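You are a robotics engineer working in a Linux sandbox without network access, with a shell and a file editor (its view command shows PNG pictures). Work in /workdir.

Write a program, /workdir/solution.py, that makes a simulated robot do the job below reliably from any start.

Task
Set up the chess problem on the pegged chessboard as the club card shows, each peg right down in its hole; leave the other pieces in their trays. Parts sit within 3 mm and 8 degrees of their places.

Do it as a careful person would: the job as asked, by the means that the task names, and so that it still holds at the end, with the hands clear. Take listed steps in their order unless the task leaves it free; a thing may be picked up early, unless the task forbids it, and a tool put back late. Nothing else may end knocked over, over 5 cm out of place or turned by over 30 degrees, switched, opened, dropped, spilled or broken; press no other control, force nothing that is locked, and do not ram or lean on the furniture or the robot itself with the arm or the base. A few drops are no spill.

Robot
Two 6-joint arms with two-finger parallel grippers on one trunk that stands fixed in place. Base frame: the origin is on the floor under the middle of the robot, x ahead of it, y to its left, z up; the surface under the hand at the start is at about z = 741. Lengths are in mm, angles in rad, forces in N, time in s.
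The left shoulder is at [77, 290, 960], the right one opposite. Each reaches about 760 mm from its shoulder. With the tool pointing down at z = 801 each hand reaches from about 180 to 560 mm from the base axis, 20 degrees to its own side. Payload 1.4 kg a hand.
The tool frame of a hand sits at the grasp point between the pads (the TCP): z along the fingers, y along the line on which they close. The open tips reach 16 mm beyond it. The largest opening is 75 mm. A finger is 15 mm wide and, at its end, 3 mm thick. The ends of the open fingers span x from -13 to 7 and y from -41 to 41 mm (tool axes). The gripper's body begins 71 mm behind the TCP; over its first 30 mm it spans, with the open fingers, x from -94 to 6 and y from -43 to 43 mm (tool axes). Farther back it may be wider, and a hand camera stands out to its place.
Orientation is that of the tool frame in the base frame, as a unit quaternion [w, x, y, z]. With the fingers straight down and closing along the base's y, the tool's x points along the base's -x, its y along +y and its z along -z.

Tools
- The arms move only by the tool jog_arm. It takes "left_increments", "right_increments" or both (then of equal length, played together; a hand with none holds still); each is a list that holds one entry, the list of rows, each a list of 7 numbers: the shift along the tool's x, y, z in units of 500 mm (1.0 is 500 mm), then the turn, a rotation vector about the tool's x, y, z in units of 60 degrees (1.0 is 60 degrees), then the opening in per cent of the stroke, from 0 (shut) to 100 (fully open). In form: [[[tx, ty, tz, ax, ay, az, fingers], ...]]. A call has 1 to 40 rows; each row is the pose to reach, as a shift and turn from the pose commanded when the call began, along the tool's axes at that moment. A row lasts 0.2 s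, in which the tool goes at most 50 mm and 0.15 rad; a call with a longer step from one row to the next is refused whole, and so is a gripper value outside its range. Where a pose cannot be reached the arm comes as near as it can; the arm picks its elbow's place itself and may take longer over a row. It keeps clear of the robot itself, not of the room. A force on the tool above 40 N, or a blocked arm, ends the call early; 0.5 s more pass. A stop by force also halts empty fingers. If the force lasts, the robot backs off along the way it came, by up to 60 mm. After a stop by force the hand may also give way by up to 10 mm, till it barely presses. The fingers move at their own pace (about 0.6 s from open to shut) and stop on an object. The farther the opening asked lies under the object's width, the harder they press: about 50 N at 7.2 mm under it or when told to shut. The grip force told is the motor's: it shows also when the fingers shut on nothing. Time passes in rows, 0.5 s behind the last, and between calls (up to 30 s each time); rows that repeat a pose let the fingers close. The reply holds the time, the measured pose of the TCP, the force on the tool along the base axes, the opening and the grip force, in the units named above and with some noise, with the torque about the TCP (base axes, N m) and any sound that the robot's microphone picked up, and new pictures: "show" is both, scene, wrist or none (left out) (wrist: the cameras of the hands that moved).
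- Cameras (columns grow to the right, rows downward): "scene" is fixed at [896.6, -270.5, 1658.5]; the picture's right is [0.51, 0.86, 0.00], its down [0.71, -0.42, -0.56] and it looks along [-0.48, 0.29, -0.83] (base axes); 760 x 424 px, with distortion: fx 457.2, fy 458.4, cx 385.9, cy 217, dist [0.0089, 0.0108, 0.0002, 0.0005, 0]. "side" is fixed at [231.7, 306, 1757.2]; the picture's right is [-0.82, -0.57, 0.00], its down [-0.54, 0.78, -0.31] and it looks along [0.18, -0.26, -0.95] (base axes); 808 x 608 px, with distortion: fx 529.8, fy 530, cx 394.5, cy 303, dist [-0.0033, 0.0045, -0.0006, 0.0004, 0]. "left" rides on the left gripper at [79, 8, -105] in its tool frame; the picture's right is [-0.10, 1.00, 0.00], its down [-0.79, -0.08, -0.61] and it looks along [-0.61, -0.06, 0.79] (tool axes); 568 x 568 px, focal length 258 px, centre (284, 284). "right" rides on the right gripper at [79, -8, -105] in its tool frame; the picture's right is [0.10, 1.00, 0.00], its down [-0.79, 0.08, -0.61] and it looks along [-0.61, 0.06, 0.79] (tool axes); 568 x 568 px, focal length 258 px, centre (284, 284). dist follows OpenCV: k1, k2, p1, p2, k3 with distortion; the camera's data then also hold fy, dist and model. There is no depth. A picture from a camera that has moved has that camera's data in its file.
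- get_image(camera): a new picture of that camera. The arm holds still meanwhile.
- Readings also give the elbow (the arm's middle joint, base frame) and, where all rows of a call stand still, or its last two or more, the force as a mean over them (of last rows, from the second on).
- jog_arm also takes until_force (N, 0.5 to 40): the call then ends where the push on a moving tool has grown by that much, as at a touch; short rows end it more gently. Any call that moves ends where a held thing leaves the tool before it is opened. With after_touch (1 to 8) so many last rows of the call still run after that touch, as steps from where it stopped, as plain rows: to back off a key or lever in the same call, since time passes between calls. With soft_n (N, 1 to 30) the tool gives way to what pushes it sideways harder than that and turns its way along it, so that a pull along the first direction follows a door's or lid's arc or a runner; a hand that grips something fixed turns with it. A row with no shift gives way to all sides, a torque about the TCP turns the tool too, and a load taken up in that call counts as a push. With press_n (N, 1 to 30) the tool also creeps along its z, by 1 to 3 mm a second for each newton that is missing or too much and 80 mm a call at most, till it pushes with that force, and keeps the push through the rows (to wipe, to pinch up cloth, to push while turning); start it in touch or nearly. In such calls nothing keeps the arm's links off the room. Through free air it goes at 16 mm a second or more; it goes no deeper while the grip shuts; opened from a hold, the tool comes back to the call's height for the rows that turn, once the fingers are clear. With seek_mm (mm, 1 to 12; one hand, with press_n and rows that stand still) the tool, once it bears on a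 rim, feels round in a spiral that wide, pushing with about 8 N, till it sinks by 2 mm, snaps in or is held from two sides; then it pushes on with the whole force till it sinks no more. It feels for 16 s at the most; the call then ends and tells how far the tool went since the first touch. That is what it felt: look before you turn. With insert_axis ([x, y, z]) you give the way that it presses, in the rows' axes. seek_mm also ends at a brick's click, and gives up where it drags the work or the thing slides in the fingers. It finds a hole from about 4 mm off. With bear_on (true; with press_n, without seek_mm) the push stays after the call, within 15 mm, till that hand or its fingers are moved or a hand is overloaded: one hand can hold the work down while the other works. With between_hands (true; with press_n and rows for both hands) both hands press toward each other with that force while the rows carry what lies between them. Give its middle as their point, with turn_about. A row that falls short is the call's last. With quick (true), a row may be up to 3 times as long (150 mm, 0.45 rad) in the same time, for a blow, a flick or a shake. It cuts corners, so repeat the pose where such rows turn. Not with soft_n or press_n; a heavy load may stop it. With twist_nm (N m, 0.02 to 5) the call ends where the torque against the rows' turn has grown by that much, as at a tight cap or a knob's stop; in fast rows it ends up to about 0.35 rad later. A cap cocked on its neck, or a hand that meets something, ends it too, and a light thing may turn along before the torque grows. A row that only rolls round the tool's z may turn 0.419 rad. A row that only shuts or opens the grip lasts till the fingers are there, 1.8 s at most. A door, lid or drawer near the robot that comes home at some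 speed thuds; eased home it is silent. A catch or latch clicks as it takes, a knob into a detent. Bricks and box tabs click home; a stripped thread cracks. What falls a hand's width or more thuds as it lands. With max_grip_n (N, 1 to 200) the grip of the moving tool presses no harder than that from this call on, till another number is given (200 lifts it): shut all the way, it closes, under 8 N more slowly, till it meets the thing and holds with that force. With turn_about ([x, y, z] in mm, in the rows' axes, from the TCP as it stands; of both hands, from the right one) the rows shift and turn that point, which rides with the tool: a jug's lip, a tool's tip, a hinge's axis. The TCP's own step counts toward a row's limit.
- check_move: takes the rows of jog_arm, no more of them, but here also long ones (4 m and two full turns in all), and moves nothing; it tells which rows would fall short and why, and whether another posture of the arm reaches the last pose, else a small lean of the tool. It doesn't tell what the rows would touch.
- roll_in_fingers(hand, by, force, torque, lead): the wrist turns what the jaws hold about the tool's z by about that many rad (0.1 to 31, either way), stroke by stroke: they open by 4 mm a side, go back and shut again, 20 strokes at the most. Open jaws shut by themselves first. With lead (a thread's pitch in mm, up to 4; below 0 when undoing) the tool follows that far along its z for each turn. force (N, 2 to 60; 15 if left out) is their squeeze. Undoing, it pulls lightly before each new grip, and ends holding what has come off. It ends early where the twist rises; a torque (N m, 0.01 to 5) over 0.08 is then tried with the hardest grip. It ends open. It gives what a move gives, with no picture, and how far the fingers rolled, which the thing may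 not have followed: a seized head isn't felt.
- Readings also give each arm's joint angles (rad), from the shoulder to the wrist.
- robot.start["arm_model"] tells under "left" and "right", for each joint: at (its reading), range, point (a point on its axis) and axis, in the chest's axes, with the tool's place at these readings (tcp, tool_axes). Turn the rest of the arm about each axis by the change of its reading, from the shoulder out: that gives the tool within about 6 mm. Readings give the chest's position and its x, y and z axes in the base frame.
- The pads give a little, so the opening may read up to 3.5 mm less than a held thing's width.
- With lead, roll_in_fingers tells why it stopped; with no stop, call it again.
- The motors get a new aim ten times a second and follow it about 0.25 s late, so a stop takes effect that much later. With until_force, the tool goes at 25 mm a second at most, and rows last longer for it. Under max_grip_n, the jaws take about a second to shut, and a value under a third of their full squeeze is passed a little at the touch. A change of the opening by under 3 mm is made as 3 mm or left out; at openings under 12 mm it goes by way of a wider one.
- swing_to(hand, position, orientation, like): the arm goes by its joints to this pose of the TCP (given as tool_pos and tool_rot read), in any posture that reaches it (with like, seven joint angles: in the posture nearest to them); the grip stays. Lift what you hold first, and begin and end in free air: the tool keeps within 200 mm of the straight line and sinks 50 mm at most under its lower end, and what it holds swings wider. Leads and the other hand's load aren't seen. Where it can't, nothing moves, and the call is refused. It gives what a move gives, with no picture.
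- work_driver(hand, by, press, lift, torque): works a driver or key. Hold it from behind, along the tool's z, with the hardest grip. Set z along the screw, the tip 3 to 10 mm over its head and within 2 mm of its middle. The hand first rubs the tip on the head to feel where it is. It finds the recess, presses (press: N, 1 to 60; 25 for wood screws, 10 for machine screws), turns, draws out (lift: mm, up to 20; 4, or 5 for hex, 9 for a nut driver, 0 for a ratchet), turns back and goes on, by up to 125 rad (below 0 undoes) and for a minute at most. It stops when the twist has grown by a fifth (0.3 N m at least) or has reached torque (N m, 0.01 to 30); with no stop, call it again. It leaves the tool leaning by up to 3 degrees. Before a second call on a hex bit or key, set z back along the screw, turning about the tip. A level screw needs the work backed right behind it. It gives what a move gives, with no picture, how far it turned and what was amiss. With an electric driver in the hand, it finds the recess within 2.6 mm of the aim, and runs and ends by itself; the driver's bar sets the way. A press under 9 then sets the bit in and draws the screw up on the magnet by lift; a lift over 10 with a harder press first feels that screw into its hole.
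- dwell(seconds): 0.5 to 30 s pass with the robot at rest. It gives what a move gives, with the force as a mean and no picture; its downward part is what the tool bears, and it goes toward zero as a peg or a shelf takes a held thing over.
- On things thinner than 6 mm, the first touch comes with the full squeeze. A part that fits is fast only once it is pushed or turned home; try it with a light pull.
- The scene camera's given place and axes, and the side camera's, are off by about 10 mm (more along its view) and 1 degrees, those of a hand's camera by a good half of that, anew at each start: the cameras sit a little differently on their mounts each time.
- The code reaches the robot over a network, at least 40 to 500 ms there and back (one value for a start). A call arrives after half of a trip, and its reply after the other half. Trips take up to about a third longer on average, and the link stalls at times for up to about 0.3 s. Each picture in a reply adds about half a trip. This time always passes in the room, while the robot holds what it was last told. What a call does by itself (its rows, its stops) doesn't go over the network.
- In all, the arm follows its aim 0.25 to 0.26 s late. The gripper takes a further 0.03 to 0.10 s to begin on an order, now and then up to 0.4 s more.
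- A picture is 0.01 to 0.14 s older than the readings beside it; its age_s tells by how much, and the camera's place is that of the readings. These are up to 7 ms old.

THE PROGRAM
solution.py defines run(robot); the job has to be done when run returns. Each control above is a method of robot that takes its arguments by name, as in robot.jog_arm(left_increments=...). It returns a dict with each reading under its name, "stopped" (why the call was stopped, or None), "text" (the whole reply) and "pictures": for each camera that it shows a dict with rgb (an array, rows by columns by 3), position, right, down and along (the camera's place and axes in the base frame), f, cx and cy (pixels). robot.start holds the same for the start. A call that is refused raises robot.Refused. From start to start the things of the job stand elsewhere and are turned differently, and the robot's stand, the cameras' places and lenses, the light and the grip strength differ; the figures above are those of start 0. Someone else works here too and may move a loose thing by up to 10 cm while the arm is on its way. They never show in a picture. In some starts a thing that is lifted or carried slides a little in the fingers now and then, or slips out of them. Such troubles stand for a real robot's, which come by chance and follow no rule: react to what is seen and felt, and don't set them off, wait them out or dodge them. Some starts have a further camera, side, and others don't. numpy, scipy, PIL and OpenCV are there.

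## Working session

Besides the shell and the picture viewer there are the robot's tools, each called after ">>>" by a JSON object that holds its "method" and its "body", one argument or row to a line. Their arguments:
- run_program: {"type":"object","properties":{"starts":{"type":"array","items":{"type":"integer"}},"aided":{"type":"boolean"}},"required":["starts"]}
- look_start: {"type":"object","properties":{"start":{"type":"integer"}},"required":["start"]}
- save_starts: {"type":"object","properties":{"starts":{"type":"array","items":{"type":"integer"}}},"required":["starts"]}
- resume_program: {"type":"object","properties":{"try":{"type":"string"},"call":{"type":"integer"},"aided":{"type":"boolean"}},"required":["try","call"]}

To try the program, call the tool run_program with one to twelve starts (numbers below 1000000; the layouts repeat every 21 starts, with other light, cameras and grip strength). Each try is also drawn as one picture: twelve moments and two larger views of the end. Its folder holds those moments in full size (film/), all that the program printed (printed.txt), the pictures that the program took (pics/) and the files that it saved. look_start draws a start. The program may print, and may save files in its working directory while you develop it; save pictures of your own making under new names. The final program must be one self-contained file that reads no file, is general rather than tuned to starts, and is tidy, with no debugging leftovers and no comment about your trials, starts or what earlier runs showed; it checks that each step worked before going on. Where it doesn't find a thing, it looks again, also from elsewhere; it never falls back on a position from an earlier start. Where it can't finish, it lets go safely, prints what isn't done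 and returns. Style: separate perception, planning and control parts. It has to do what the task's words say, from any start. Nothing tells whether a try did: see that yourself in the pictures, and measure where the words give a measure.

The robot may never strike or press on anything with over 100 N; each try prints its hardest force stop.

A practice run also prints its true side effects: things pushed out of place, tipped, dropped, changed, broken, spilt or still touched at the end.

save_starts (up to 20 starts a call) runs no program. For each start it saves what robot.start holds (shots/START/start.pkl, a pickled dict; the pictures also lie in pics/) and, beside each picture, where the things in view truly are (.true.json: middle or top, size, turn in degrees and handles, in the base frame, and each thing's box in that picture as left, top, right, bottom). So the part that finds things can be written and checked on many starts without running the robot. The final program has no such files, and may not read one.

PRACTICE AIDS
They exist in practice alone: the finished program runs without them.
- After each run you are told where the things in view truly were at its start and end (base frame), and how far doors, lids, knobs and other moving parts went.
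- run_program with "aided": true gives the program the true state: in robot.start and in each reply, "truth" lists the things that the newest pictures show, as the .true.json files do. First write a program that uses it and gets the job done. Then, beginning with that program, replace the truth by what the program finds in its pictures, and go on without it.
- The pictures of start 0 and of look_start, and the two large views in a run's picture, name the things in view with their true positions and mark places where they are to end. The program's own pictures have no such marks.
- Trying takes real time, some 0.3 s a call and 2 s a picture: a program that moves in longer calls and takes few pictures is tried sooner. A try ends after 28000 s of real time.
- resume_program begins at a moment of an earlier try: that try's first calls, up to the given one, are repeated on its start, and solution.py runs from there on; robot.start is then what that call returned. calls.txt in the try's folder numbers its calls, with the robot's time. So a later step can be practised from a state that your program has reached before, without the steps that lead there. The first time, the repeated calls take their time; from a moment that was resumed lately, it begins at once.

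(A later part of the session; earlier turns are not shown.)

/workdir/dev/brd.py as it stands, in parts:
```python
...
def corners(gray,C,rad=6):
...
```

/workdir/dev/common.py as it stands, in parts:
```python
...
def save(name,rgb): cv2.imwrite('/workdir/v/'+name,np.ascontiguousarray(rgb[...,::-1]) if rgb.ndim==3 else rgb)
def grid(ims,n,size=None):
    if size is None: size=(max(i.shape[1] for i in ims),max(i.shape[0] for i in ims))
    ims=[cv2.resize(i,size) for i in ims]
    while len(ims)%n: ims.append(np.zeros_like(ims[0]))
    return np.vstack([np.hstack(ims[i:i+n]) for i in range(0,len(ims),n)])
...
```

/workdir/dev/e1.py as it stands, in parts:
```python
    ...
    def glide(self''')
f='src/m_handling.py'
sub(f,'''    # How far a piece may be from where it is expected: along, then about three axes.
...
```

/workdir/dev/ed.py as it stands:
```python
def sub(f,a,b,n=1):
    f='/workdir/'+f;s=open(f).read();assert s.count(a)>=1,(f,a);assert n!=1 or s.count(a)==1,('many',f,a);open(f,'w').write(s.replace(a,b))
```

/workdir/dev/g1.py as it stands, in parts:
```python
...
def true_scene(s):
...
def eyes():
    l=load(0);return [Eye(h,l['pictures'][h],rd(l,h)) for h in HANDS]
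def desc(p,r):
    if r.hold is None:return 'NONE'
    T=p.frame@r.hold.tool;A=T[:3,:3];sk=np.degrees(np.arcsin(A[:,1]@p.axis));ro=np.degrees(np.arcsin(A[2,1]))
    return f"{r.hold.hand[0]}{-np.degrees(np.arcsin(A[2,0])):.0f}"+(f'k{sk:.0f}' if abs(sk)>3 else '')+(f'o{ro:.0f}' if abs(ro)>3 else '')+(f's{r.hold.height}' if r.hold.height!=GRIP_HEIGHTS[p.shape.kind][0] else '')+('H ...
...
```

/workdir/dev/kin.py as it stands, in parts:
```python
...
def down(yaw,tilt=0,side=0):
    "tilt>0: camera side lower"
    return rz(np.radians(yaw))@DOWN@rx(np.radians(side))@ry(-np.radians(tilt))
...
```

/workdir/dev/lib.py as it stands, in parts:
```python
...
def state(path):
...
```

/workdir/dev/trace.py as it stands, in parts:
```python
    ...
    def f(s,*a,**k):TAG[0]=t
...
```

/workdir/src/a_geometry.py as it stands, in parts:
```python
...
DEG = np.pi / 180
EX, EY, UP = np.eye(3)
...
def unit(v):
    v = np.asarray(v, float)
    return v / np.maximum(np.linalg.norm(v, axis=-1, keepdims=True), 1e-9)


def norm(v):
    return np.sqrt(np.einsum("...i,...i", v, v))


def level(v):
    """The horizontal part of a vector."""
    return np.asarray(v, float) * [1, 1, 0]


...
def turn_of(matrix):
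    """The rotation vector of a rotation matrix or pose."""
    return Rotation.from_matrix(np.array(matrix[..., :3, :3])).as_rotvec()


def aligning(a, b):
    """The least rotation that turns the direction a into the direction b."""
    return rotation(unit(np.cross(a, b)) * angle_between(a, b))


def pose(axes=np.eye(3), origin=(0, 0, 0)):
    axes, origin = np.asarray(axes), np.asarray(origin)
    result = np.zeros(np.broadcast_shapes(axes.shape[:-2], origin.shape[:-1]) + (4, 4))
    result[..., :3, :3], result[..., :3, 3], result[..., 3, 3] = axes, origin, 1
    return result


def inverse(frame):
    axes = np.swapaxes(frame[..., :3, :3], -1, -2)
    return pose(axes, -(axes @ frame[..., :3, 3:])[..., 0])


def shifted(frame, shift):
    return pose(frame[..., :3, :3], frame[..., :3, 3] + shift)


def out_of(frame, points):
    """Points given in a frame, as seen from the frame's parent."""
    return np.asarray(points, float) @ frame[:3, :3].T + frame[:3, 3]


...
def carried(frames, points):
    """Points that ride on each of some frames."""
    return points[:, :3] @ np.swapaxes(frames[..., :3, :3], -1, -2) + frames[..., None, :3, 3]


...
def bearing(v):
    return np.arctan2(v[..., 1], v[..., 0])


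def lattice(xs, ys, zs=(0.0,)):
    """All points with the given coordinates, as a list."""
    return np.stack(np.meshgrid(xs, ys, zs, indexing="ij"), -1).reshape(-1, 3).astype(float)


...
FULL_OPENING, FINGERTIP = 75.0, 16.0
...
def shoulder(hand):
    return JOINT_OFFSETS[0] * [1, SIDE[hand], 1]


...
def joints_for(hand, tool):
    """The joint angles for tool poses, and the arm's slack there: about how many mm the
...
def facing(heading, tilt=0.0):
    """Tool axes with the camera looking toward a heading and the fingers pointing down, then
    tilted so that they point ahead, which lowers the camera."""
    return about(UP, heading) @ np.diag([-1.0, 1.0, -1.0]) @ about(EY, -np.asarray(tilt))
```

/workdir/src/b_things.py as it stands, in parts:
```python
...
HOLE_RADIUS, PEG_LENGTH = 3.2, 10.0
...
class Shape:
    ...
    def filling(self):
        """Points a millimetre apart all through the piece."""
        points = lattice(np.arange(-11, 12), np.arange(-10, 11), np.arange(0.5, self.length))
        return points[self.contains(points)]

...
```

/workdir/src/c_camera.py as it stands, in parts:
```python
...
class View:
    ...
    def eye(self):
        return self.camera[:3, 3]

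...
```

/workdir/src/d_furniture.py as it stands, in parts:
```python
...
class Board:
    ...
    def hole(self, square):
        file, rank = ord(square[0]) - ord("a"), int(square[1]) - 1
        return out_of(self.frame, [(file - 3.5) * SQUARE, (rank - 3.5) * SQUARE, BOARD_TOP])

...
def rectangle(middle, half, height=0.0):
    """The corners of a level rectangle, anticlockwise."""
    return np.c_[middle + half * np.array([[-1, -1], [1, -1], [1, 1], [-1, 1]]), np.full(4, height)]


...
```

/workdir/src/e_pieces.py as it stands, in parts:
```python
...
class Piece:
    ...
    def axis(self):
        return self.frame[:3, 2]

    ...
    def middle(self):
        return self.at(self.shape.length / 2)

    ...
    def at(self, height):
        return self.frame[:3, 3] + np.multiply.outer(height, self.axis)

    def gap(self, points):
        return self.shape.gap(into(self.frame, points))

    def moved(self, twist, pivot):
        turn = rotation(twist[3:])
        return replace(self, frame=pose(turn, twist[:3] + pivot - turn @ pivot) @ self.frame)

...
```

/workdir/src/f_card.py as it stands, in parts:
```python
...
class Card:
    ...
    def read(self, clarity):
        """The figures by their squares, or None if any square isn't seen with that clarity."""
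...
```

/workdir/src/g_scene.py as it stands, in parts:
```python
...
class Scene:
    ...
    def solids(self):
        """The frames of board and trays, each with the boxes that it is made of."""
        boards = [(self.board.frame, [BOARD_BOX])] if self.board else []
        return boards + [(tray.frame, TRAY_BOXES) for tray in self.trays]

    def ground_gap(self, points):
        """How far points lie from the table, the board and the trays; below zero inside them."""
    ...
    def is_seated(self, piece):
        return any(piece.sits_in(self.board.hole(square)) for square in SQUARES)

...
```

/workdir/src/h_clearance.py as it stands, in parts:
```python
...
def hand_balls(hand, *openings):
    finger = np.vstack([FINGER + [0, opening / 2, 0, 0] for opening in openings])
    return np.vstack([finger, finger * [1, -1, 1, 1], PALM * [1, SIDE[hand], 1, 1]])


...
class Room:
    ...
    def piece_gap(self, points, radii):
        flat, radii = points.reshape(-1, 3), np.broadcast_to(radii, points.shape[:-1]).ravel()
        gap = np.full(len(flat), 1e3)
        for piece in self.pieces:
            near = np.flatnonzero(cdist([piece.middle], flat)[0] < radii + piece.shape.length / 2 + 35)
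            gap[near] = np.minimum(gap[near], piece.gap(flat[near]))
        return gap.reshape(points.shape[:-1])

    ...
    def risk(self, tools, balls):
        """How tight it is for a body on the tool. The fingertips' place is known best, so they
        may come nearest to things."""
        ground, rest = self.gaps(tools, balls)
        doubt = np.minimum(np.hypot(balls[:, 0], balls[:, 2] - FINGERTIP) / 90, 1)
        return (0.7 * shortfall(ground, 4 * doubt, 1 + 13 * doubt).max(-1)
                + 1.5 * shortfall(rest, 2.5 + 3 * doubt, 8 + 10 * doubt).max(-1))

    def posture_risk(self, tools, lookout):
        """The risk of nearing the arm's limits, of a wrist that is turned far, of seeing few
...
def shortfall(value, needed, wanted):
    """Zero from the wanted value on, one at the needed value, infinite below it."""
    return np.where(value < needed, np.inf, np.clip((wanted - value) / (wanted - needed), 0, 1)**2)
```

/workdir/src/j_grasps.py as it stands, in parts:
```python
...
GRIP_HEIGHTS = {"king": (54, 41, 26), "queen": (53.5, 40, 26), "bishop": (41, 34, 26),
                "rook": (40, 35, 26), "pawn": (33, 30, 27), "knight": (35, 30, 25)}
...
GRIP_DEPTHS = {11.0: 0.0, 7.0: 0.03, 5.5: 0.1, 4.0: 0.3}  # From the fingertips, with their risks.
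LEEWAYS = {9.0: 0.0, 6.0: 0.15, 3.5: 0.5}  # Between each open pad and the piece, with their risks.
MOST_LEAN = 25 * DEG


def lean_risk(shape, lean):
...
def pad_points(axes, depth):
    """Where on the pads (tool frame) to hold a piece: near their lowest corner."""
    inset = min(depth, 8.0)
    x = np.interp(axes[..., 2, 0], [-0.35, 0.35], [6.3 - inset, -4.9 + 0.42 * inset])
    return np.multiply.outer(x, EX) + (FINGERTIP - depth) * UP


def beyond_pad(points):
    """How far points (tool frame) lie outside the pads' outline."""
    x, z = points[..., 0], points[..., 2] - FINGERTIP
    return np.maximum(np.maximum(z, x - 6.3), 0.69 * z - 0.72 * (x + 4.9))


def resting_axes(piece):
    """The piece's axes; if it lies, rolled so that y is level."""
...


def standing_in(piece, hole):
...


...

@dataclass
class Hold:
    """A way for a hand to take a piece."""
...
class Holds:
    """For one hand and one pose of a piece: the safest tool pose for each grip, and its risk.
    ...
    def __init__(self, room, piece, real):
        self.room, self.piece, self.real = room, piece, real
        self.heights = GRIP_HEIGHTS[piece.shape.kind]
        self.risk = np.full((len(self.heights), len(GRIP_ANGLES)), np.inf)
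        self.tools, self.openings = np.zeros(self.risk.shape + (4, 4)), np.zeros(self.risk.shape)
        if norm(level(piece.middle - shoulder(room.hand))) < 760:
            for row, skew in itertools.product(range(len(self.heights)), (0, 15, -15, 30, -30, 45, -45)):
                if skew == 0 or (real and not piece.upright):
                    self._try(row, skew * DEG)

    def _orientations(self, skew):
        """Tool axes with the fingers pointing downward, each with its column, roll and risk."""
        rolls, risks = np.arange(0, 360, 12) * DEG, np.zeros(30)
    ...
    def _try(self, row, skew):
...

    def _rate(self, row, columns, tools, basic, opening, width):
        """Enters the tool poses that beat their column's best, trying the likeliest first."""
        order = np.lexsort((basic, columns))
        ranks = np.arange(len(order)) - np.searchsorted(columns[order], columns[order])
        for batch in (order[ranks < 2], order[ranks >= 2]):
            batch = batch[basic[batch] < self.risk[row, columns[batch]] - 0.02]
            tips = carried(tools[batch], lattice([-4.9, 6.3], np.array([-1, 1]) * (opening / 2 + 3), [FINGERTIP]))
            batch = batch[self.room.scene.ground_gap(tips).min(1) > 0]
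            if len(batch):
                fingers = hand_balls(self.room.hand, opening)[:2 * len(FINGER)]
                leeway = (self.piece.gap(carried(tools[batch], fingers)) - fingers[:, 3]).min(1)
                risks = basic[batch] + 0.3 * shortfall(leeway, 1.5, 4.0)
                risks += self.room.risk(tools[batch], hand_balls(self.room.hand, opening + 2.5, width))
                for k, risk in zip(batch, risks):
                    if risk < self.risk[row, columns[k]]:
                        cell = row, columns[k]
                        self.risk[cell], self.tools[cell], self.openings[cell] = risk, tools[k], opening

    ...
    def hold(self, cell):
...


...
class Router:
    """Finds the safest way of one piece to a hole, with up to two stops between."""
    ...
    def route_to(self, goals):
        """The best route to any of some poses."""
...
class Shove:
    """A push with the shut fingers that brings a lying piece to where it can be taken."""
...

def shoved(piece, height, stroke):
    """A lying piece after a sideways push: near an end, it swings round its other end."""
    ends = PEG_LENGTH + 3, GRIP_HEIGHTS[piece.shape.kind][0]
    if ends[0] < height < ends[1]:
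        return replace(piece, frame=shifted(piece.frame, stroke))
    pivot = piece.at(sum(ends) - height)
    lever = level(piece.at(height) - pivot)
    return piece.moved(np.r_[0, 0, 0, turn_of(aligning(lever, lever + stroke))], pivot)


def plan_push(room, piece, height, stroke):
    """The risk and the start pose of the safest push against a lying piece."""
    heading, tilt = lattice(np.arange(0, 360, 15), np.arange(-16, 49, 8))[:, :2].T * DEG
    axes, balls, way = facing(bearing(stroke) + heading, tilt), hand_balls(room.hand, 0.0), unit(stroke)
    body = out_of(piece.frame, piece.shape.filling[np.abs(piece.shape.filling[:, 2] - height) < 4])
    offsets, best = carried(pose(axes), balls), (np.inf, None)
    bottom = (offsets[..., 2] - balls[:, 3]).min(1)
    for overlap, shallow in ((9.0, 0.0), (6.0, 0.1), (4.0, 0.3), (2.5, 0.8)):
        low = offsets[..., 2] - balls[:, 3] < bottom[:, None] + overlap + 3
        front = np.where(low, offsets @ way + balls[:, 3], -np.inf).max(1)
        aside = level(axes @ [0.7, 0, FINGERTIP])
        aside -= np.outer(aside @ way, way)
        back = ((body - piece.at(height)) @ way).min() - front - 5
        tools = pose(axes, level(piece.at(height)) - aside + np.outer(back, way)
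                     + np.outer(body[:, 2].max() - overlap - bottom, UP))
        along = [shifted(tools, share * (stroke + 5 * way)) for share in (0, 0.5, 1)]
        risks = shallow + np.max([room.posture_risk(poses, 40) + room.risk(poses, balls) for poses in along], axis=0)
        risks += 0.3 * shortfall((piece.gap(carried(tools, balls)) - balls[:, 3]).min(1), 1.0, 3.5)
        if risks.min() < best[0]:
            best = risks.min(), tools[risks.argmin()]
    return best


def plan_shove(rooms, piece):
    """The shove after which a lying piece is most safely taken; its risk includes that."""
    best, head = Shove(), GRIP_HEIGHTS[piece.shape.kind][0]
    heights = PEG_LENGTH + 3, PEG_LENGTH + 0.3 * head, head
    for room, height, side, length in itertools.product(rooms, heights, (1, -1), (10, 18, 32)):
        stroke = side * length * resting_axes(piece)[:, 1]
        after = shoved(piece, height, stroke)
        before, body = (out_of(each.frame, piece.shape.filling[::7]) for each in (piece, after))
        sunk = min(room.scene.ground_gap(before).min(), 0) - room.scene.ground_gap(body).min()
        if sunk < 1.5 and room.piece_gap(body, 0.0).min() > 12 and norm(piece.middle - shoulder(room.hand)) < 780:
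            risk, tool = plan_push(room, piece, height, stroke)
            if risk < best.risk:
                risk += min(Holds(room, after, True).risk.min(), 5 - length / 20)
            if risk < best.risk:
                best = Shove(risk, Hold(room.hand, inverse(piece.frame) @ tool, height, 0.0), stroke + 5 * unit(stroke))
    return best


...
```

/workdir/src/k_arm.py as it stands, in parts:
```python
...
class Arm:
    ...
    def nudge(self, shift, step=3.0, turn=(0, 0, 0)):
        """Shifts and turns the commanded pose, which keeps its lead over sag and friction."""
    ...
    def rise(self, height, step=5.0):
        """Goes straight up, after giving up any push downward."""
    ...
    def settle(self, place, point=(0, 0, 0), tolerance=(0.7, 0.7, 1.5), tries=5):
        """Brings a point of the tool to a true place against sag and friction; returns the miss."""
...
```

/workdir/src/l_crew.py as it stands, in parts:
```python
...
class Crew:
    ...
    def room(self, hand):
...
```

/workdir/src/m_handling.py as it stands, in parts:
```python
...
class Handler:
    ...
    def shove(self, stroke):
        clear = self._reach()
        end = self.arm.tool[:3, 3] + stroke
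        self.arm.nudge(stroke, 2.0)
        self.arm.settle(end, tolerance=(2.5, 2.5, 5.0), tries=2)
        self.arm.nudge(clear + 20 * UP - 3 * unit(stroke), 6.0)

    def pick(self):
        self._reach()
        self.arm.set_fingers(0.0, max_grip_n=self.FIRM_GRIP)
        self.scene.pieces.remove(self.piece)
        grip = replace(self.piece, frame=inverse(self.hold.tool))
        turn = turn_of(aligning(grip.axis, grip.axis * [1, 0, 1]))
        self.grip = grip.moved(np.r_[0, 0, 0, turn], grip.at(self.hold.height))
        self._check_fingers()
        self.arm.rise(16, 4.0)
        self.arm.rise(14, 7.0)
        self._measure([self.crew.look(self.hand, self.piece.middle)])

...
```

```bash
cd /workdir/dev && export OMP_NUM_THREADS=1 OPENBLAS_NUM_THREADS=1 && cat ed.py && python - <<'E'
s=open('../src/j_grasps.py').read()
a=s.index('def plan_push(');b=s.index('def plan_shove(')
s=s[:a]+'''def plan_push(room, piece, height, stroke):
    """The risk and the start pose of the safest push against a lying piece. The fingers have to
    meet it low down, or they ride up over it."""
    heading, tilt, lift = lattice(np.arange(0, 360, 15) * DEG, np.arange(-16, 49, 8) * DEG, [2, 4, 7, 10, 13, 14.5]).T
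    axes, balls, way = facing(bearing(stroke) + heading, tilt), hand_balls(room.hand, 0.0), unit(stroke)
    tips, floor = balls[balls[:, 2] > -20], out_of(piece.frame, piece.shape.corners)[:, 2].min()
    bottom = (axes[:, 2] @ tips[:, :3].T - tips[:, 3]).min(1)
    tools = pose(axes, level(piece.at(height) - 30 * way - axes @ [0.7, 0, FINGERTIP]) + np.outer(floor + lift - bottom, UP))
    tools = tools[joints_for(room.hand, tools)[1] > -40]

    def apart(tools):
        return (piece.gap(carried(tools, tips)) - tips[:, 3]).min(1)

    for _ in range(5):
        tools = shifted(tools, np.outer(apart(tools), way))
    steepness = (apart(shifted(tools, 3 * UP)) - apart(tools)) / 3
    risks = shortfall(-steepness, -0.62, -0.05) * norm(stroke) / 14 + shortfall(-apart(tools), -1.0, -0.5)
    tools, risks = shifted(tools, -RUN_UP * way)[risks < 2], risks[risks < 2]
    if not len(tools):
        return np.inf, None
    along = [shifted(tools, share * (stroke + RUN_UP * way)) for share in (0, 0.5, 1)]
    risks += np.max([room.posture_risk(poses, 40) + room.risk(poses, balls) for poses in along], axis=0)
    risks += 0.3 * shortfall(np.min([apart(shifted(tools, rise * UP)) for rise in (0, 4, 8)], axis=0), 1.0, 3.5)
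    return risks.min(), tools[risks.argmin()]


'''+s[b:]
s=s.replace('stroke + 5 * unit(stroke))','stroke + RUN_UP * unit(stroke))').replace('MOST_LEAN = 25 * DEG\n','MOST_LEAN = 25 * DEG\nRUN_UP = 5.0  # From the fingers to the piece as a push begins.\n')
open('../src/j_grasps.py','w').write(s)
E
cat > q7.py <<'E'
from lib import *
def td(T): return f"{T[:3,3]} tilt {-np.arcsin(T[2,0])/DEG:.0f} head {bearing(-T[:3,0])/DEG:.0f} roll {np.arcsin(T[2,1])/DEG:.0f}"
for path,name in [('016_start3/state_651',('white','queen')),('016_start0/state_325',('white','knight')),('016_start0/state_95',('black','king'))]:
    run,n=path.split('/state_');n=min((int(f.split('_')[-1][:-3]) for f in glob.glob(f'../runs/{run}/state_*')),key=lambda k:abs(k-int(n)))
    c,st=state(f'{run}/state_{n}');S=c.scene;p=[p for p in S.pieces if p.name==name][0]
    r=Router(S,[a.eye for a in c.arms.values()],p);print(name,p.middle,'taking',r.taking_risk)
    t=time.time();s=plan_shove(r.rooms.values(),p);T=p.frame@s.hold.tool
    print(s.risk,s.hold.hand,s.hold.height,s.stroke,td(T),out_of(T,[[6.3,0,16],[-4.9,0,16]]).ravel(),time.time()-t)
E
python q7.py
```

```text
def sub(f,a,b,n=1):
    f='/workdir/'+f;s=open(f).read();assert s.count(a)>=1,(f,a);assert n!=1 or s.count(a)==1,('many',f,a);open(f,'w').write(s.replace(a,b))
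('white', 'queen') [579.77 358.33 754.57] taking inf
2.2597752020526127 left 26.05 [14.98  0.8  -0.  ] [564.42 353.47 774.8 ] tilt 40 head 3 roll 0 [569.87 353.76 758.5  578.44 354.22 765.7 ] 7.791539669036865
('white', 'knight') [649.45 389.42 753.82] taking inf
4.889760432709734 left 35 [-14.64  -3.28   0.  ] [661.01 378.68 769.27] tilt 40 head 28 roll 0 [665.84 381.21 752.97 673.44 385.19 760.17] 2.7029058933258057
('black', 'king') [ 483.14 -398.42  753.87] taking inf
2.0466475884356687 right 13.0 [ -0.86 -22.98   0.  ] [ 451.14 -384.39  775.23] tilt 48 head 13 roll -0 [ 458.63 -382.68  759.85  465.93 -381.01  768.17] 5.061963081359863
```

```bash
cd /workdir/dev && cat g1.py fake.py; ls ../shots | head -50 | tr '\n' ' '
```

```text
"planner statistics on true layouts"
from lib import *
PROBLEM=[('white','king','g1'),('white','queen','d5'),('white','knight','h6'),('white','pawn','g2'),('black','king','h8'),('black','rook','e8'),('black','pawn','g7'),('black','pawn','h7')]
def true_scene(s):
    T=truth(s);S=Scene();b=[t for t in T if 'chessboard' in t['name']][0];dz=TABLE-b['foot_top_z'][0]
    S.board=Board(set_level(true_frame(b)));S.trays=[Tray(set_level(true_frame(t))) for t in T if 'chessmen' in t['name']]
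    for t in T:
        if ' pegged ' in t['name']:
            col,_,k=t['name'].split();sh=SHAPES[k];A=about(UP,t['yaw']*DEG)@about(EX,t['tilt']*DEG)
            p=Piece(col,sh,pose(A,np.array(t['centre'])+dz*UP-A[:,2]*sh.length/2))
            if t['tilt']>30:
                best=None
                for d in [0]+list(range(10,360,10))*int(abs(t['tilt']*DEG-sh.resting_tilt)>2*DEG):
                    B=about(UP,d*DEG)@A;F=pose(B,p.middle-B[:,2]*sh.length/2);g=S.ground_gap(out_of(F,sh.filling));h=sh.filling[:,2]
                    e=abs(g[h<20].min()-.5)+abs(g[h>=20].min()-.5)
                    if best is None or e<best[0]-.3:best=e,F
                p.frame=best[1];p.frame=shifted(p.frame,UP*np.clip(-S.ground_gap(out_of(p.frame,sh.corners)).min(),-1.5,1.5))
            S.pieces.append(p)
    return S
def eyes():
    l=load(0);return [Eye(h,l['pictures'][h],rd(l,h)) for h in HANDS]
def desc(p,r):
    if r.hold is None:return 'NONE'
    T=p.frame@r.hold.tool;A=T[:3,:3];sk=np.degrees(np.arcsin(A[:,1]@p.axis));ro=np.degrees(np.arcsin(A[2,1]))
    return f"{r.hold.hand[0]}{-np.degrees(np.arcsin(A[2,0])):.0f}"+(f'k{sk:.0f}' if abs(sk)>3 else '')+(f'o{ro:.0f}' if abs(ro)>3 else '')+(f's{r.hold.height}' if r.hold.height!=GRIP_HEIGHTS[p.shape.kind][0] else '')+('H' if r.stop.upright else 'T')
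if __name__=='__main__':
  E=eyes()
  for s in map(int,sys.argv[1:]):
    S=true_scene(s);t0=time.time();o=[];done=[];n=0
    for col,k,sq in sorted(PROBLEM,key=lambda e:-S.board.hole(e[2])@S.board.away):
        p=[p for p in S.pieces if str(p)==col+' '+k and p not in done][0];done.append(p);d=[];goal=standing_in(p,S.board.hole(sq))
        for i in range(6):
            R=Router(S,E,p)
            if R.taking_risk>1.5 and not p.upright:
                sh=plan_shove(R.rooms.values(),p)
                if sh.risk+.5<R.taking_risk:
                    d.append(f'({R.taking_risk:.1f})shove{sh.risk:.1f}/{sh.hold.height:.0f}/{norm(sh.stroke)-5:.0f}');p.frame=shoved(p,sh.hold.height,sh.stroke-5*unit(sh.stroke)).frame;continue
            r=R.route_to([goal]);d.append((f'{r.risk:.1f} ' if i==0 or 'shove' in d[-1] else '')+desc(p,r));n+=1
            if r.hold is None or r.stop is goal:break
            p.frame=r.stop.frame
        p.frame=goal.frame;o.append(f"{sq}[{' '.join(d)}]")
    print(s,f'{time.time()-t0:.0f}s n={n}',*o,flush=True)
"kinematic dry run with no pictures"
from lib import *
S=Scene();st=load(0)
class R:
    start=st;Refused=RuntimeError
arms={h:Arm(R,h) for h in HANDS}
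for h in HANDS:
    print(joints_for(h,np.array(overviews(h)+[parked(h)]))[1])
    print(len(plan_way(Room(S,h,arms[OTHER[h]].tool),arms[h].eye.errors,arms[h].tool,parked(h),hand_balls(h,75),20)))
S.board=Board(pose(about(UP,-97*DEG),[575,14,741]));S.trays=[Tray(pose(about(UP,-96*DEG),p)) for p in ([595,361,741],[530,-276,741])]
for h,tray in zip(HANDS,S.trays):
    T=arms[h].tool;room=Room(S,h,parked(OTHER[h]));t=time.time()
    for turn in (-40,40):
      for c in out_of(tray.frame, rectangle(np.array([0, -15]), np.array([70, 85]), RACK_TOP)):
        U=best_viewpoint(room,arms[h].eye,c,250,hand_balls(h,75),bearing(c-shoulder(h))+turn*DEG,58*DEG,T)
        w=plan_way(room,arms[h].eye.errors,T,U,hand_balls(h,75),20);print(U[:3,3],U[:3,2],None if w is None else len(w));T=U
    print(time.time()-t)
0 1 10 11 12 13 14 15 16 17 18 19 2 20 21 22 23 24 25 26 27 28 29 3 30 31 32 33 34 35 36 37 38 39 4 5 6 7 8 9 
```

```bash
cd /workdir/dev && export OMP_NUM_THREADS=1 OPENBLAS_NUM_THREADS=1 && python - <<'E'
s=open('../src/j_grasps.py').read()
a=s.index('@dataclass\nclass Route')
s=s[:a]+'''def hold_by_ends(room, piece):
    """The least risk of taking a lying piece between its peg's tip and its top, and that hold."""
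    length = piece.shape.length
    ends = piece.at(np.array([0, length]))
    heading, tilt = lattice([-90, 90], np.arange(-32, 65, 4))[:, :2].T * DEG
    axes, best = facing(bearing(piece.axis) + heading, tilt), (np.inf, None)
    for (depth, depth_risk), (leeway, leeway_risk) in itertools.product(GRIP_DEPTHS.items(), LEEWAYS.items()):
        tools = pose(axes, level(piece.middle) + ends[:, 2].min() * UP - (axes @ pad_points(axes, depth)[..., None])[..., 0])
        opening = min(length + 2 * leeway, FULL_OPENING)
        risks = (depth_risk + leeway_risk + shortfall(-beyond_pad(carried(inverse(tools), ends)).max(1), 1.5, 4.0)
                 + room.posture_risk(tools, 40) + room.risk(tools, hand_balls(room.hand, opening + 2.5, length)))
        if risks.min() < best[0]:
            best = risks.min(), Hold(room.hand, inverse(piece.frame) @ tools[risks.argmin()], length / 2, opening)
    return best


'''+s[a:]
open('../src/j_grasps.py','w').write(s)
E
cat > g3.py <<'E'
from g1 import *
E=eyes()
for s in map(int,sys.argv[1:]):
    S=true_scene(s)
    for p in S.pieces:
        if not p.upright:
            R=Router(S,E,p)
            if R.taking_risk>0.9:
                e,h=min((hold_by_ends(r,p) for r in R.rooms.values()),key=lambda x:x[0]);T=p.frame@h.tool if h else np.eye(4)
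                print(s,p,p.middle.round(),f'head {bearing(p.axis)/DEG:.0f} taking {R.taking_risk:.1f} ends {e:.1f} tilt {-np.arcsin(T[2,0])/DEG:.0f}',f'shove {plan_shove(R.rooms.values(),p).risk:.1f}' if e>1 and R.taking_risk>1.5 else '',flush=True)
E
(python g3.py 0 1 2 3 4 5 6 7 8 9 10 > /tmp/a.txt &  python g3.py 11 12 13 14 15 16 17 18 19 20 > /tmp/b.txt; wait); cat /tmp/a.txt /tmp/b.txt
```

```text
0 black king [ 469. -370.  754.] head -4 taking inf ends 0.4 tilt 8 
0 white knight [650. 414. 754.] head -78 taking inf ends inf tilt -0 shove 4.8
1 white knight [588. 371. 754.] head -85 taking 1.5 ends inf tilt -0 shove 0.8
2 black king [ 542. -225.  754.] head 174 taking inf ends inf tilt -0 shove 1.6
3 black rook [ 508. -354.  755.] head -20 taking 1.1 ends 1.4 tilt -8 
4 white knight [508. 355. 754.] head -175 taking inf ends 0.5 tilt -0 
5 white knight [638. 532. 760.] head -162 taking 3.1 ends inf tilt -0 shove 5.8
5 white queen [668. 445. 755.] head 80 taking 1.8 ends 0.7 tilt 44 
6 black king [ 613. -230.  754.] head -93 taking 1.0 ends 0.8 tilt 20 
6 white knight [533. 306. 754.] head 5 taking inf ends 0.6 tilt -0 
7 black king [ 691. -198.  754.] head 148 taking 1.1 ends inf tilt -0 
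8 black king [ 677. -224.  754.] head 73 taking 3.3 ends 0.7 tilt 44 
8 white king [477. 445. 754.] head -87 taking 2.1 ends 0.4 tilt 24 
8 white knight [638. 368. 754.] head -53 taking 2.0 ends inf tilt -0 shove 2.3
8 white queen [548. 282. 755.] head -178 taking inf ends 0.4 tilt 20 
9 white knight [549. 601. 756.] head 24 taking 3.4 ends inf tilt -0 shove 0.9
9 white pawn [407. 380. 754.] head 138 taking 1.1 ends inf tilt -0 
9 white queen [478. 354. 755.] head -165 taking 1.0 ends 0.4 tilt 12 
10 black king [ 653. -241.  754.] head -89 taking inf ends 2.4 tilt 28 shove 3.4
10 black rook [ 487. -195.  755.] head -78 taking 1.3 ends 0.3 tilt 16 
10 white knight [615. 326. 752.] head -51 taking 1.1 ends 2.3 tilt 20 
11 white knight [638. 421. 754.] head 67 taking 1.5 ends inf tilt -0 shove 0.9
12 black king [ 701. -191.  752.] head 58 taking 2.0 ends inf tilt -0 shove 2.4
12 black pawn [ 586. -335.  749.] head -62 taking 1.3 ends inf tilt -0 
12 white knight [612. 417. 754.] head 137 taking 0.9 ends inf tilt -0 
13 white queen [694. 179. 754.] head -115 taking 3.9 ends 0.7 tilt 44 
14 black king [ 556. -412.  757.] head -169 taking 1.1 ends inf tilt -0 
15 white knight [573. 473. 754.] head 151 taking 0.9 ends inf tilt -0 
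16 black king [ 532. -154.  754.] head -179 taking inf ends inf tilt -0 shove 1.7
16 black pawn [ 563. -435.  749.] head -89 taking 1.1 ends inf tilt -0 
16 black rook [ 465. -153.  755.] head -3 taking 1.6 ends inf tilt -0 shove 0.7
17 white knight [584. 480. 754.] head -80 taking 1.8 ends inf tilt -0 shove 0.8
17 white queen [566. 556. 755.] head -58 taking 1.3 ends inf tilt -0 
18 white knight [663. 410. 754.] head 4 taking 3.8 ends inf tilt -0 shove 1.8
19 black king [ 547. -293.  754.] head 167 taking inf ends inf tilt -0 shove 1.7
19 black pawn [535. -23. 749.] head 88 taking inf ends inf tilt -0 shove 3.3
19 white knight [669. 493. 752.] head -109 taking 2.4 ends 2.4 tilt 48 shove 2.0
20 white knight [628. 242. 754.] head 81 taking 3.0 ends inf tilt -0 shove 1.0
```

```bash
cd /workdir/dev && export OMP_NUM_THREADS=1 OPENBLAS_NUM_THREADS=1 && python - <<'E'
from ed import sub
sub('src/j_grasps.py','''    length = piece.shape.length
    ends = piece.at(np.array([0, length]))
''','''    length, corners = piece.shape.length, piece.shape.corners
    ends = piece.at(np.array([0, length]))
    ends[1, 2] = out_of(piece.frame, corners[corners[:, 2] > length - 0.5])[:, 2].max() - 1.5
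''')
E
sed -i 's/,f.shove {plan_shove.*,flush=True)/,flush=True)/' g3.py
(python g3.py 0 1 2 3 4 5 6 7 8 9 10 > /tmp/a.txt &  python g3.py 11 12 13 14 15 16 17 18 19 20 > /tmp/b.txt; wait); cat /tmp/a.txt /tmp/b.txt | grep -v "taking 1.[0-3]\|taking 0"
```

```text
0 black king [ 469. -370.  754.] head -4 taking inf ends 0.4 tilt 8
0 white knight [650. 414. 754.] head -78 taking inf ends inf tilt -0
1 white knight [588. 371. 754.] head -85 taking 1.5 ends 0.3 tilt 20
2 black king [ 542. -225.  754.] head 174 taking inf ends inf tilt -0
4 white knight [508. 355. 754.] head -175 taking inf ends 0.2 tilt -0
5 white knight [638. 532. 760.] head -162 taking 3.1 ends inf tilt -0
5 white queen [668. 445. 755.] head 80 taking 1.8 ends 0.8 tilt 44
6 white knight [533. 306. 754.] head 5 taking inf ends 0.4 tilt 12
8 black king [ 677. -224.  754.] head 73 taking 3.3 ends 0.6 tilt 40
8 white king [477. 445. 754.] head -87 taking 2.1 ends 0.3 tilt 24
8 white knight [638. 368. 754.] head -53 taking 2.0 ends inf tilt -0
8 white queen [548. 282. 755.] head -178 taking inf ends 0.5 tilt 20
9 white knight [549. 601. 756.] head 24 taking 3.4 ends inf tilt -0
10 black king [ 653. -241.  754.] head -89 taking inf ends 2.3 tilt 28
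11 white knight [638. 421. 754.] head 67 taking 1.5 ends 0.4 tilt 36
12 black king [ 701. -191.  752.] head 58 taking 2.0 ends inf tilt -0
13 white queen [694. 179. 754.] head -115 taking 3.9 ends 0.7 tilt 44
16 black king [ 532. -154.  754.] head -179 taking inf ends inf tilt -0
16 black rook [ 465. -153.  755.] head -3 taking 1.6 ends inf tilt -0
17 white knight [584. 480. 754.] head -80 taking 1.8 ends 0.3 tilt 24
18 white knight [663. 410. 754.] head 4 taking 3.8 ends inf tilt -0
19 black king [ 547. -293.  754.] head 167 taking inf ends inf tilt -0
19 black pawn [535. -23. 749.] head 88 taking inf ends inf tilt -0
19 white knight [669. 493. 752.] head -109 taking 2.4 ends 2.2 tilt 48
20 white knight [628. 242. 754.] head 81 taking 3.0 ends 0.3 tilt 28
```

```bash
cd /workdir/dev && export OMP_NUM_THREADS=1 OPENBLAS_NUM_THREADS=1 && cat > g4.py <<'E'
from g1 import *
ims=[]
for s in map(int,sys.argv[1:]):
    S=true_scene(s);im=np.full((300,740,3),255,'u1');px=lambda P:np.round(np.c_[(640-P[:,1])*.6,(830-P[:,0])*.6]).astype(np.int32)
    for F,boxes in S.solids():
        for lo,hi in boxes[:2]:cv2.polylines(im,[px(out_of(F,rectangle((lo+hi)[:2]/2,(hi-lo)[:2]/2,0)))],True,(150,100,50),1)
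    for p in S.pieces:
        for part in p.shape.parts:cv2.fillConvexPoly(im,cv2.convexHull(px(out_of(p.frame,part))),(0,0,0) if p.colour=='black' else (200,0,0))
        cv2.putText(im,{'knight':'N'}.get(p.shape.kind,p.shape.kind[0].upper()),tuple((px(p.middle[None])[0]+8).tolist()),0,.4,(0,0,255),1)
    cv2.putText(im,str(s),(5,20),0,.7,(0,120,0),2);ims.append(im)
save('map.png',grid(ims,2))
E
python g4.py 0 2 5 8 9 10 12 16 18 19
```

```text
(no output)
```

View /workdir/v/map.png

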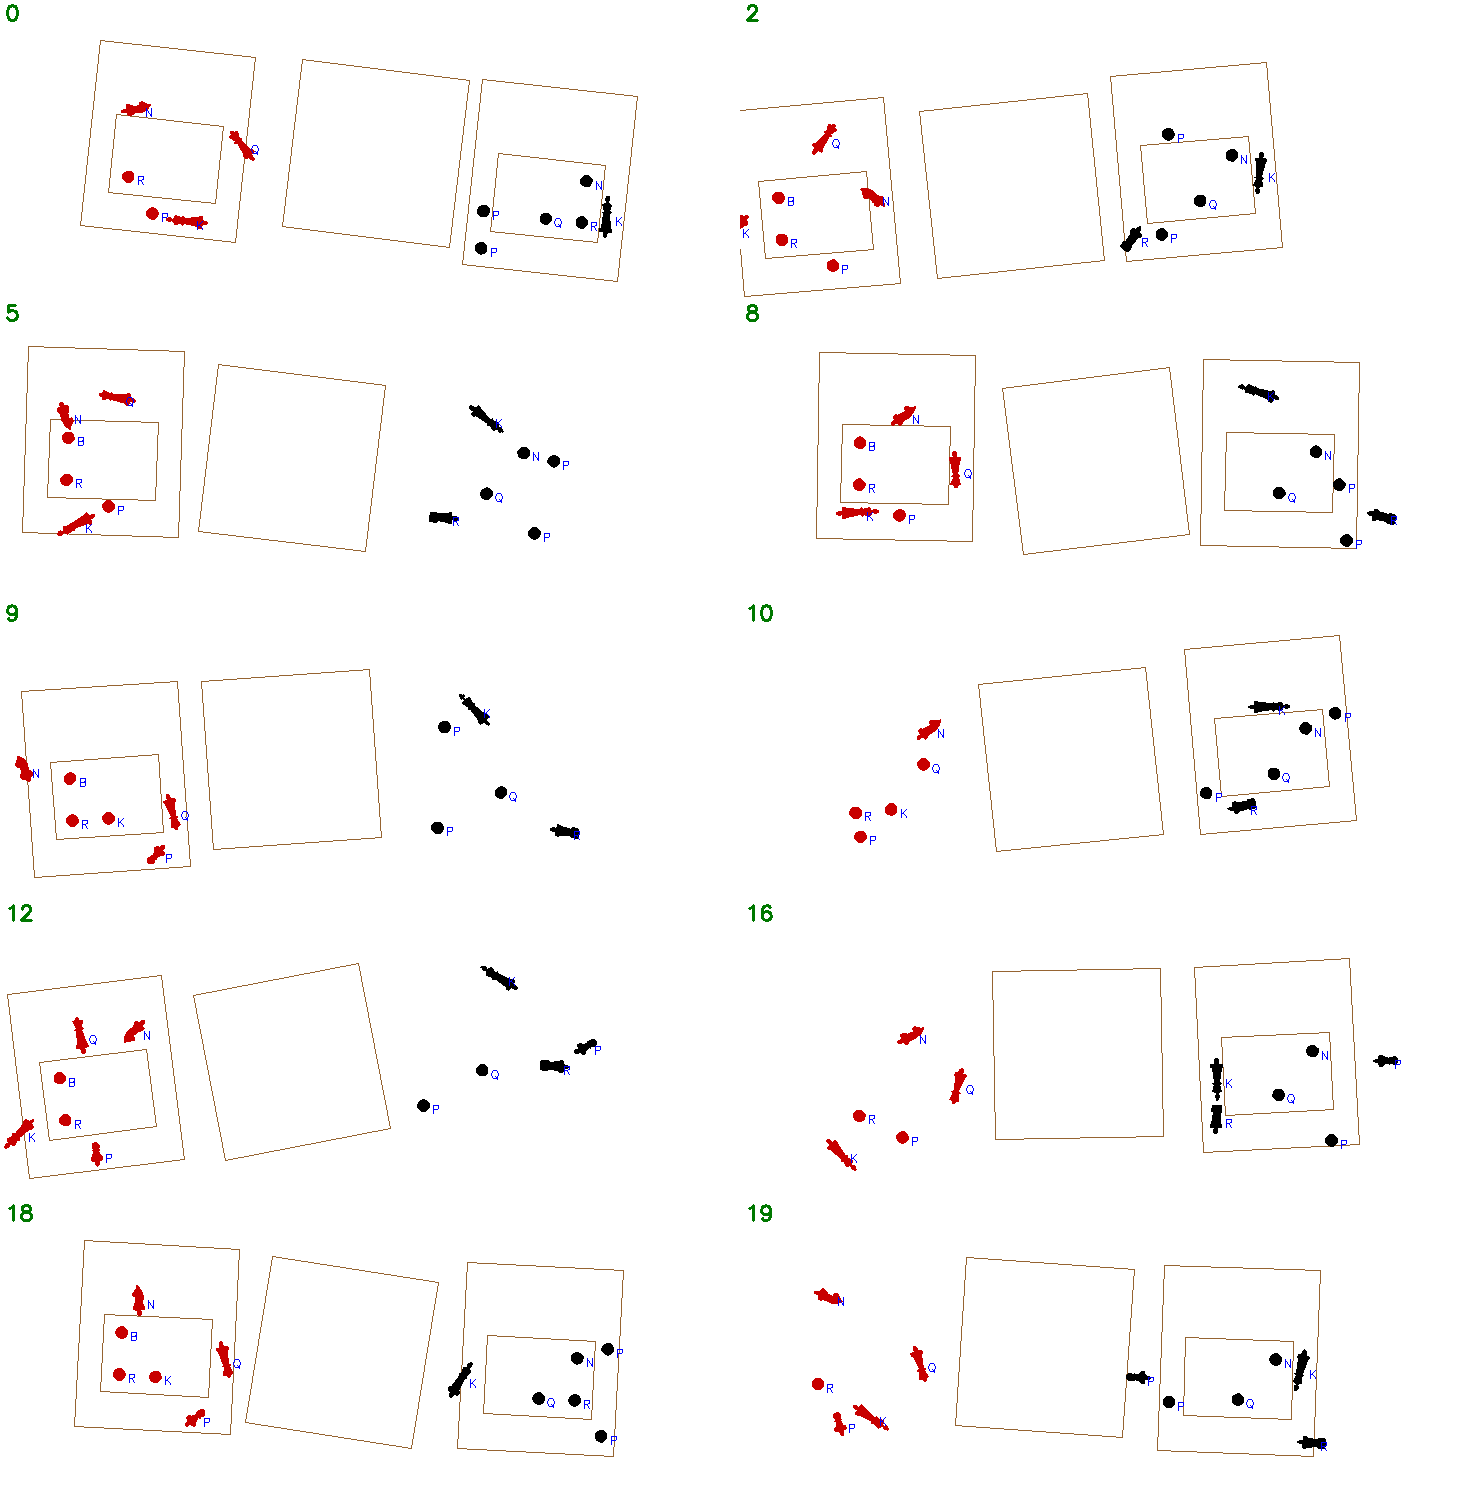

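```bash
cd /workdir/dev && export OMP_NUM_THREADS=1 OPENBLAS_NUM_THREADS=1 && grep -h "PLAN.*black king" ../runs/016_start0/notes.txt | cut -c1-90; grep -h "PLAN.*white knight" ../runs/016_start{11,9,18}/notes.txt | sed 's/  */ /g; s/| truth.*risk/risk/; s/roll.*to/to/' | cut -c1-190; python - <<'E'
from ed import sub
s=open('../src/j_grasps.py').read()
a=s.index('def hold_by_ends(');b=s.index('@dataclass\nclass Route')
s=s[:a]+s[b:]
a=s.index('def shoved(');b=s.index('# ====',a)
s=s[:a]+'''def shoved(piece, height, stroke):
    """A lying piece after a push: pushed aside near an end, it swings round its other end."""
    ends = PEG_LENGTH + 3, GRIP_HEIGHTS[piece.shape.kind][0]
    if height not in ends:
        return replace(piece, frame=shifted(piece.frame, stroke))
    pivot = piece.at(sum(ends) - height)
    lever = level(piece.at(height) - pivot)
    return piece.moved(np.r_[0, 0, 0, turn_of(aligning(lever, lever + stroke))], pivot)


def plan_push(room, piece, height, stroke):
    """The risk and the start pose of the safest push against a lying piece. The fingers have to
    meet it low down, or they ride up over it."""
    heading, tilt, lift = lattice(np.arange(0, 360, 15) * DEG, np.arange(-16, 57, 8) * DEG, [1.5, 4, 7, 10, 13, 14.5]).T
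    axes, balls, way = facing(bearing(stroke) + heading, tilt), hand_balls(room.hand, 0.0), unit(stroke)
    tips, floor = balls[balls[:, 2] > -20], out_of(piece.frame, piece.shape.corners)[:, 2].min()
    bottom = (axes[:, 2] @ tips[:, :3].T - tips[:, 3]).min(1)
    tools = pose(axes, level(piece.at(height) - 30 * way - axes @ [0.7, 0, FINGERTIP]) + np.outer(floor + lift - bottom, UP))
    tools = tools[joints_for(room.hand, tools)[1] > -40]

    def apart(tools):
        return (piece.gap(carried(tools, tips)) - tips[:, 3]).min(1)

    for _ in range(5):
        tools = shifted(tools, np.outer(apart(tools), way))
    steepness = (apart(shifted(tools, 3 * UP)) - apart(tools)) / 3
    risks = shortfall(-steepness, -0.75, -0.05) * norm(stroke) / 12 + shortfall(-apart(tools), -1.0, -0.5)
    tools, risks = shifted(tools, -RUN_UP * way)[risks < 2], risks[risks < 2]
    if not len(tools):
        return np.inf, None
    along = [shifted(tools, share * (stroke + RUN_UP * way)) for share in np.linspace(0, 1, 2 + int(norm(stroke) / 15))]
    risks += np.max([room.posture_risk(poses, 40) + room.risk(poses, balls) for poses in along], axis=0)
    risks += 0.3 * shortfall(np.min([apart(shifted(tools, rise * UP)) for rise in (0, 4, 8)], axis=0), 1.0, 3.5)
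    return risks.min(), tools[risks.argmin()]


def plan_shove(rooms, piece):
    """The shove after which a lying piece is most safely taken; its risk includes that."""
    best, head, across = Shove(), GRIP_HEIGHTS[piece.shape.kind][0], resting_axes(piece)[:, 1]
    pushes = [(height, side * across) for height in (PEG_LENGTH + 3, PEG_LENGTH + 0.3 * head, head) for side in (1, -1)]
    pushes += [(0.0, unit(level(piece.axis))), (piece.shape.length, -unit(level(piece.axis)))]
    rooms = [room for room in rooms if norm(piece.middle - shoulder(room.hand)) < 780]
    for room, (height, way) in itertools.product(rooms, pushes):
        sunk = min(room.scene.ground_gap(out_of(piece.frame, piece.shape.filling[::7])).min(), 0)
        for length in (10, 18, 32, 50):
            after = shoved(piece, height, length * way)
            body = out_of(after.frame, piece.shape.filling[::7])
            if room.scene.ground_gap(body).min() < sunk - 1.5 or room.piece_gap(body, 0.0).min() < min(length / 2, 12):
                break
            risk, tool = plan_push(room, piece, height, length * way)
            if risk < best.risk:
                risk += min(Holds(room, after, True).risk.min() + length / 100, 5 - length / 30)
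            if risk < best.risk:
                best = Shove(risk, Hold(room.hand, inverse(piece.frame) @ tool, height, 0.0), (length + RUN_UP) * way)
    return best


'''+s[b:]
open('../src/j_grasps.py','w').write(s)
f='src/j_grasps.py'
sub(f,'''        self.heights = GRIP_HEIGHTS[piece.shape.kind]
''','''        self.heights = *GRIP_HEIGHTS[piece.shape.kind], piece.shape.length / 2
''')
sub(f,'''range(len(self.heights)), (0, 15''','''range(len(self.heights) - 1), (0, 15''')
sub(f,'''                    self._try(row, skew * DEG)
''','''                    self._try(row, skew * DEG)
            if not piece.upright:
                self._try_ends(len(self.heights) - 1)
''')
sub(f,'''    def _rate(self, row,''','''    def _try_ends(self, row):
        """The grip between peg's tip and top: its angle doesn't count, as it serves only for laying down."""
        piece, length, corners = self.piece, self.piece.shape.length, self.piece.shape.corners
        ends = piece.at(np.array([0, length]))
        ends[1, 2] = out_of(piece.frame, corners[corners[:, 2] > length - 0.5])[:, 2].max() - 1.5
        heading, tilt = lattice([-90, 90], np.arange(-32, 65, 4))[:, :2].T * DEG
        axes, middle = facing(bearing(piece.axis) + heading, tilt), level(piece.middle) + ends[:, 2].min() * UP
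        for depth, depth_risk in GRIP_DEPTHS.items():
            tools = pose(axes, middle - (axes @ pad_points(axes, depth)[..., None])[..., 0])
            basic = 0.3 * row + depth_risk + shortfall(-beyond_pad(carried(inverse(tools), ends)).max(1), 1.5, 4.0)
            basic += self.room.posture_risk(tools, 40)
            for leeway, leeway_risk in LEEWAYS.items():
                opening = min(length + 2 * leeway, FULL_OPENING)
                self._rate(row, np.zeros(len(tools), int), tools, basic + leeway_risk, opening, length)

    def _rate(self, row,''')
sub('src/m_handling.py','''        turn = turn_of(aligning(grip.axis, grip.axis * [1, 0, 1]))
''','''        turn = turn_of(aligning(grip.axis, grip.axis * [1, abs(grip.axis[1]) > 0.85, 1]))
''')
sub('src/m_handling.py','''        self.arm.settle(end, tolerance=(2.5, 2.5, 5.0), tries=2)
        self.arm.nudge(clear + 20 * UP - 3 * unit(stroke), 6.0)
''','''        self.arm.nudge(max((end - self.arm.tool[:3, 3]) @ unit(stroke), 0) * unit(stroke), 2.0)
        self.arm.rise(clear[2] + 20)
''')
E
cat > q7.py <<'E'
"q7.py run call colour kind square: simulate shoves + route"
from lib import *
from g1 import desc
def td(T): return f"{T[:3,3]} tilt {-np.arcsin(T[2,0])/DEG:.0f} head {bearing(-T[:3,0])/DEG:.0f}"
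def near_state(run,n):
    n=min((int(f.split('_')[-1][:-3]) for f in glob.glob(f'../runs/{run}/state_*')),key=lambda k:abs(k-int(n)));return state(f'{run}/state_{n}')
if __name__=='__main__':
  for arg in sys.argv[1:]:
    run,n,sq=arg.split(':');c,st=near_state(run,n);S=c.scene;p=[p for p in S.pieces if p.name==S.problem[sq] and not S.is_seated(p)][0]
    for i in range(4):
        t=time.time();r=Router(S,[a.eye for a in c.arms.values()],p);print(arg,p,p.middle.round(),f'head {bearing(p.axis)/DEG:.0f} taking {r.taking_risk:.1f}',end=' ')
        s=plan_shove(r.rooms.values(),p) if r.taking_risk>1.6 else Shove()
        if s.risk+.6<r.taking_risk:
            print(f'shove {s.risk:.1f}',s.hold.hand,s.hold.height,s.stroke.round(),td(p.frame@s.hold.tool),f'{time.time()-t:.0f}s');p.frame=shoved(p,s.hold.height,s.stroke-5*unit(s.stroke)).frame
        else:
            ro=r.route_to([standing_in(p,S.board.hole(sq))]);print(f'route {ro.risk:.1f}',desc(p,ro),f'{time.time()-t:.0f}s');break
E
(python q7.py 016_start3:651:d5 016_start0:305:h6 016_start0:90:h8 > /tmp/a.txt & python q7.py 016_start11:0:h6 016_start9:0:h6 016_start18:0:h6 > /tmp/b.txt; wait); cat /tmp/a.txt /tmp/b.txt
```

```text
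[100]  PLAN S black king [ 483.1 -398.3  754. ] tilt 93 head -2 | truth d[-0.9  0.1 -1. ] 
[120]  PLAN T black king [ 483.3 -404.2  754. ] tilt 93 head 8 | truth d[-0.9  0.2 -1. ] t
[146]  PLAN H black king [351.9 -60.9 749.2] tilt 92 head 89 | truth d[ 0.1 -1.8 -0.8] til
[555] PLAN S white knight [628.2 433.4 752.7] tilt 97 head 65 risk 1.8 left s 13.0 open 0 [637.5 407.4 770.9] tilt 40 head 35 to [-13.6 6.2 -0. ]
[578] PLAN S white knight [628.3 433.4 752.7] tilt 97 head 66 risk 2.2 left s 13.0 open 0 [639.7 415.8 770.8] tilt 40 head -24 to [-33.7 15.3 -0. ]
[600] PLAN S white knight [603.7 445.2 752.4] tilt 98 head 68 risk 2.5 left s 13.0 open 0 [616.2 423.9 771.3] tilt 32 head 8 to [-34.4 13.7 -0. ]
[623] PLAN S white knight [599.5 454.9 751.7] tilt 97 head 40 risk 2.5 left s 20.5 open 0 [602.8 434.5 767.5] tilt 32 head 10 to [-23.9 28.2 -0. ]
[644] PLAN T white knight [585. 474.6 752.6] tilt 97 head 13 risk 5.4 left s 30 open 37 [587.2 475.1 763.6] tilt 27 head 13 to [311.7 248. 748.8]
[671] PLAN H white knight [313. 248.9 748.8] tilt 98 head -90 risk 2.6 left s 35 open 37 [313.1 234.4 759.1] tilt -34 head -90 to [569.7 55.8 777.4]
[343] PLAN T white knight [513.1 617.9 756.1] tilt 116 head 84 risk 6.3 left s 30 open 44 [510.5 621.6 765.3] tilt 20 head 79 to [333.4 78. 748.8]
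[366] PLAN H white knight [332.7 77.4 749.3] tilt 96 head -65 risk 2.4 right s 35 open 37 [338.9 64.1 758.1] tilt -36 head -65 to [605.6 73.1 777.4]
[474] PLAN T white knight [671.2 395.5 753. ] tilt 98 head 2 risk 6.3 left s 30 open 37 [671.1 395.5 763.1] tilt 38 head 2 to [372.5 163.7 748.8]
[500] PLAN H white knight [376.8 170. 748.8] tilt 98 head -79 risk 3.3 left s 35 open 44 [378.9 155. 758.9] tilt -37 head -95 to [610.4 -52.9 777.4]
016_start3:651:d5 white queen [580. 358. 755.] head 93 taking 1.2 route 3.9 l20k88s30.08253967598615T 9s
016_start0:305:h6 white knight [650. 390. 752.] head -78 taking inf shove 2.7 left 0.0 [  5. -23.  -0.] [637.92 409.03 775.71] tilt 32 head 12 8s
016_start0:305:h6 white knight [654. 372. 752.] head -78 taking 2.3 route 5.9 l28k-83s24.4T 17s
016_start0:90:h8 black king [ 483. -398.  754.] head -2 taking 1.4 route 4.3 r8k87s34.5T 7s
016_start11:0:h6 white knight [628. 433. 753.] head 65 taking 2.2 route 5.9 l40k82s24.4T 21s
016_start9:0:h6 white knight [513. 618. 756.] head 84 taking 1.7 route 6.3 l20k15o-13s30T 21s
016_start18:0:h6 white knight [671. 396. 753.] head 2 taking 3.1 route 7.5 l34s30T 15s
```

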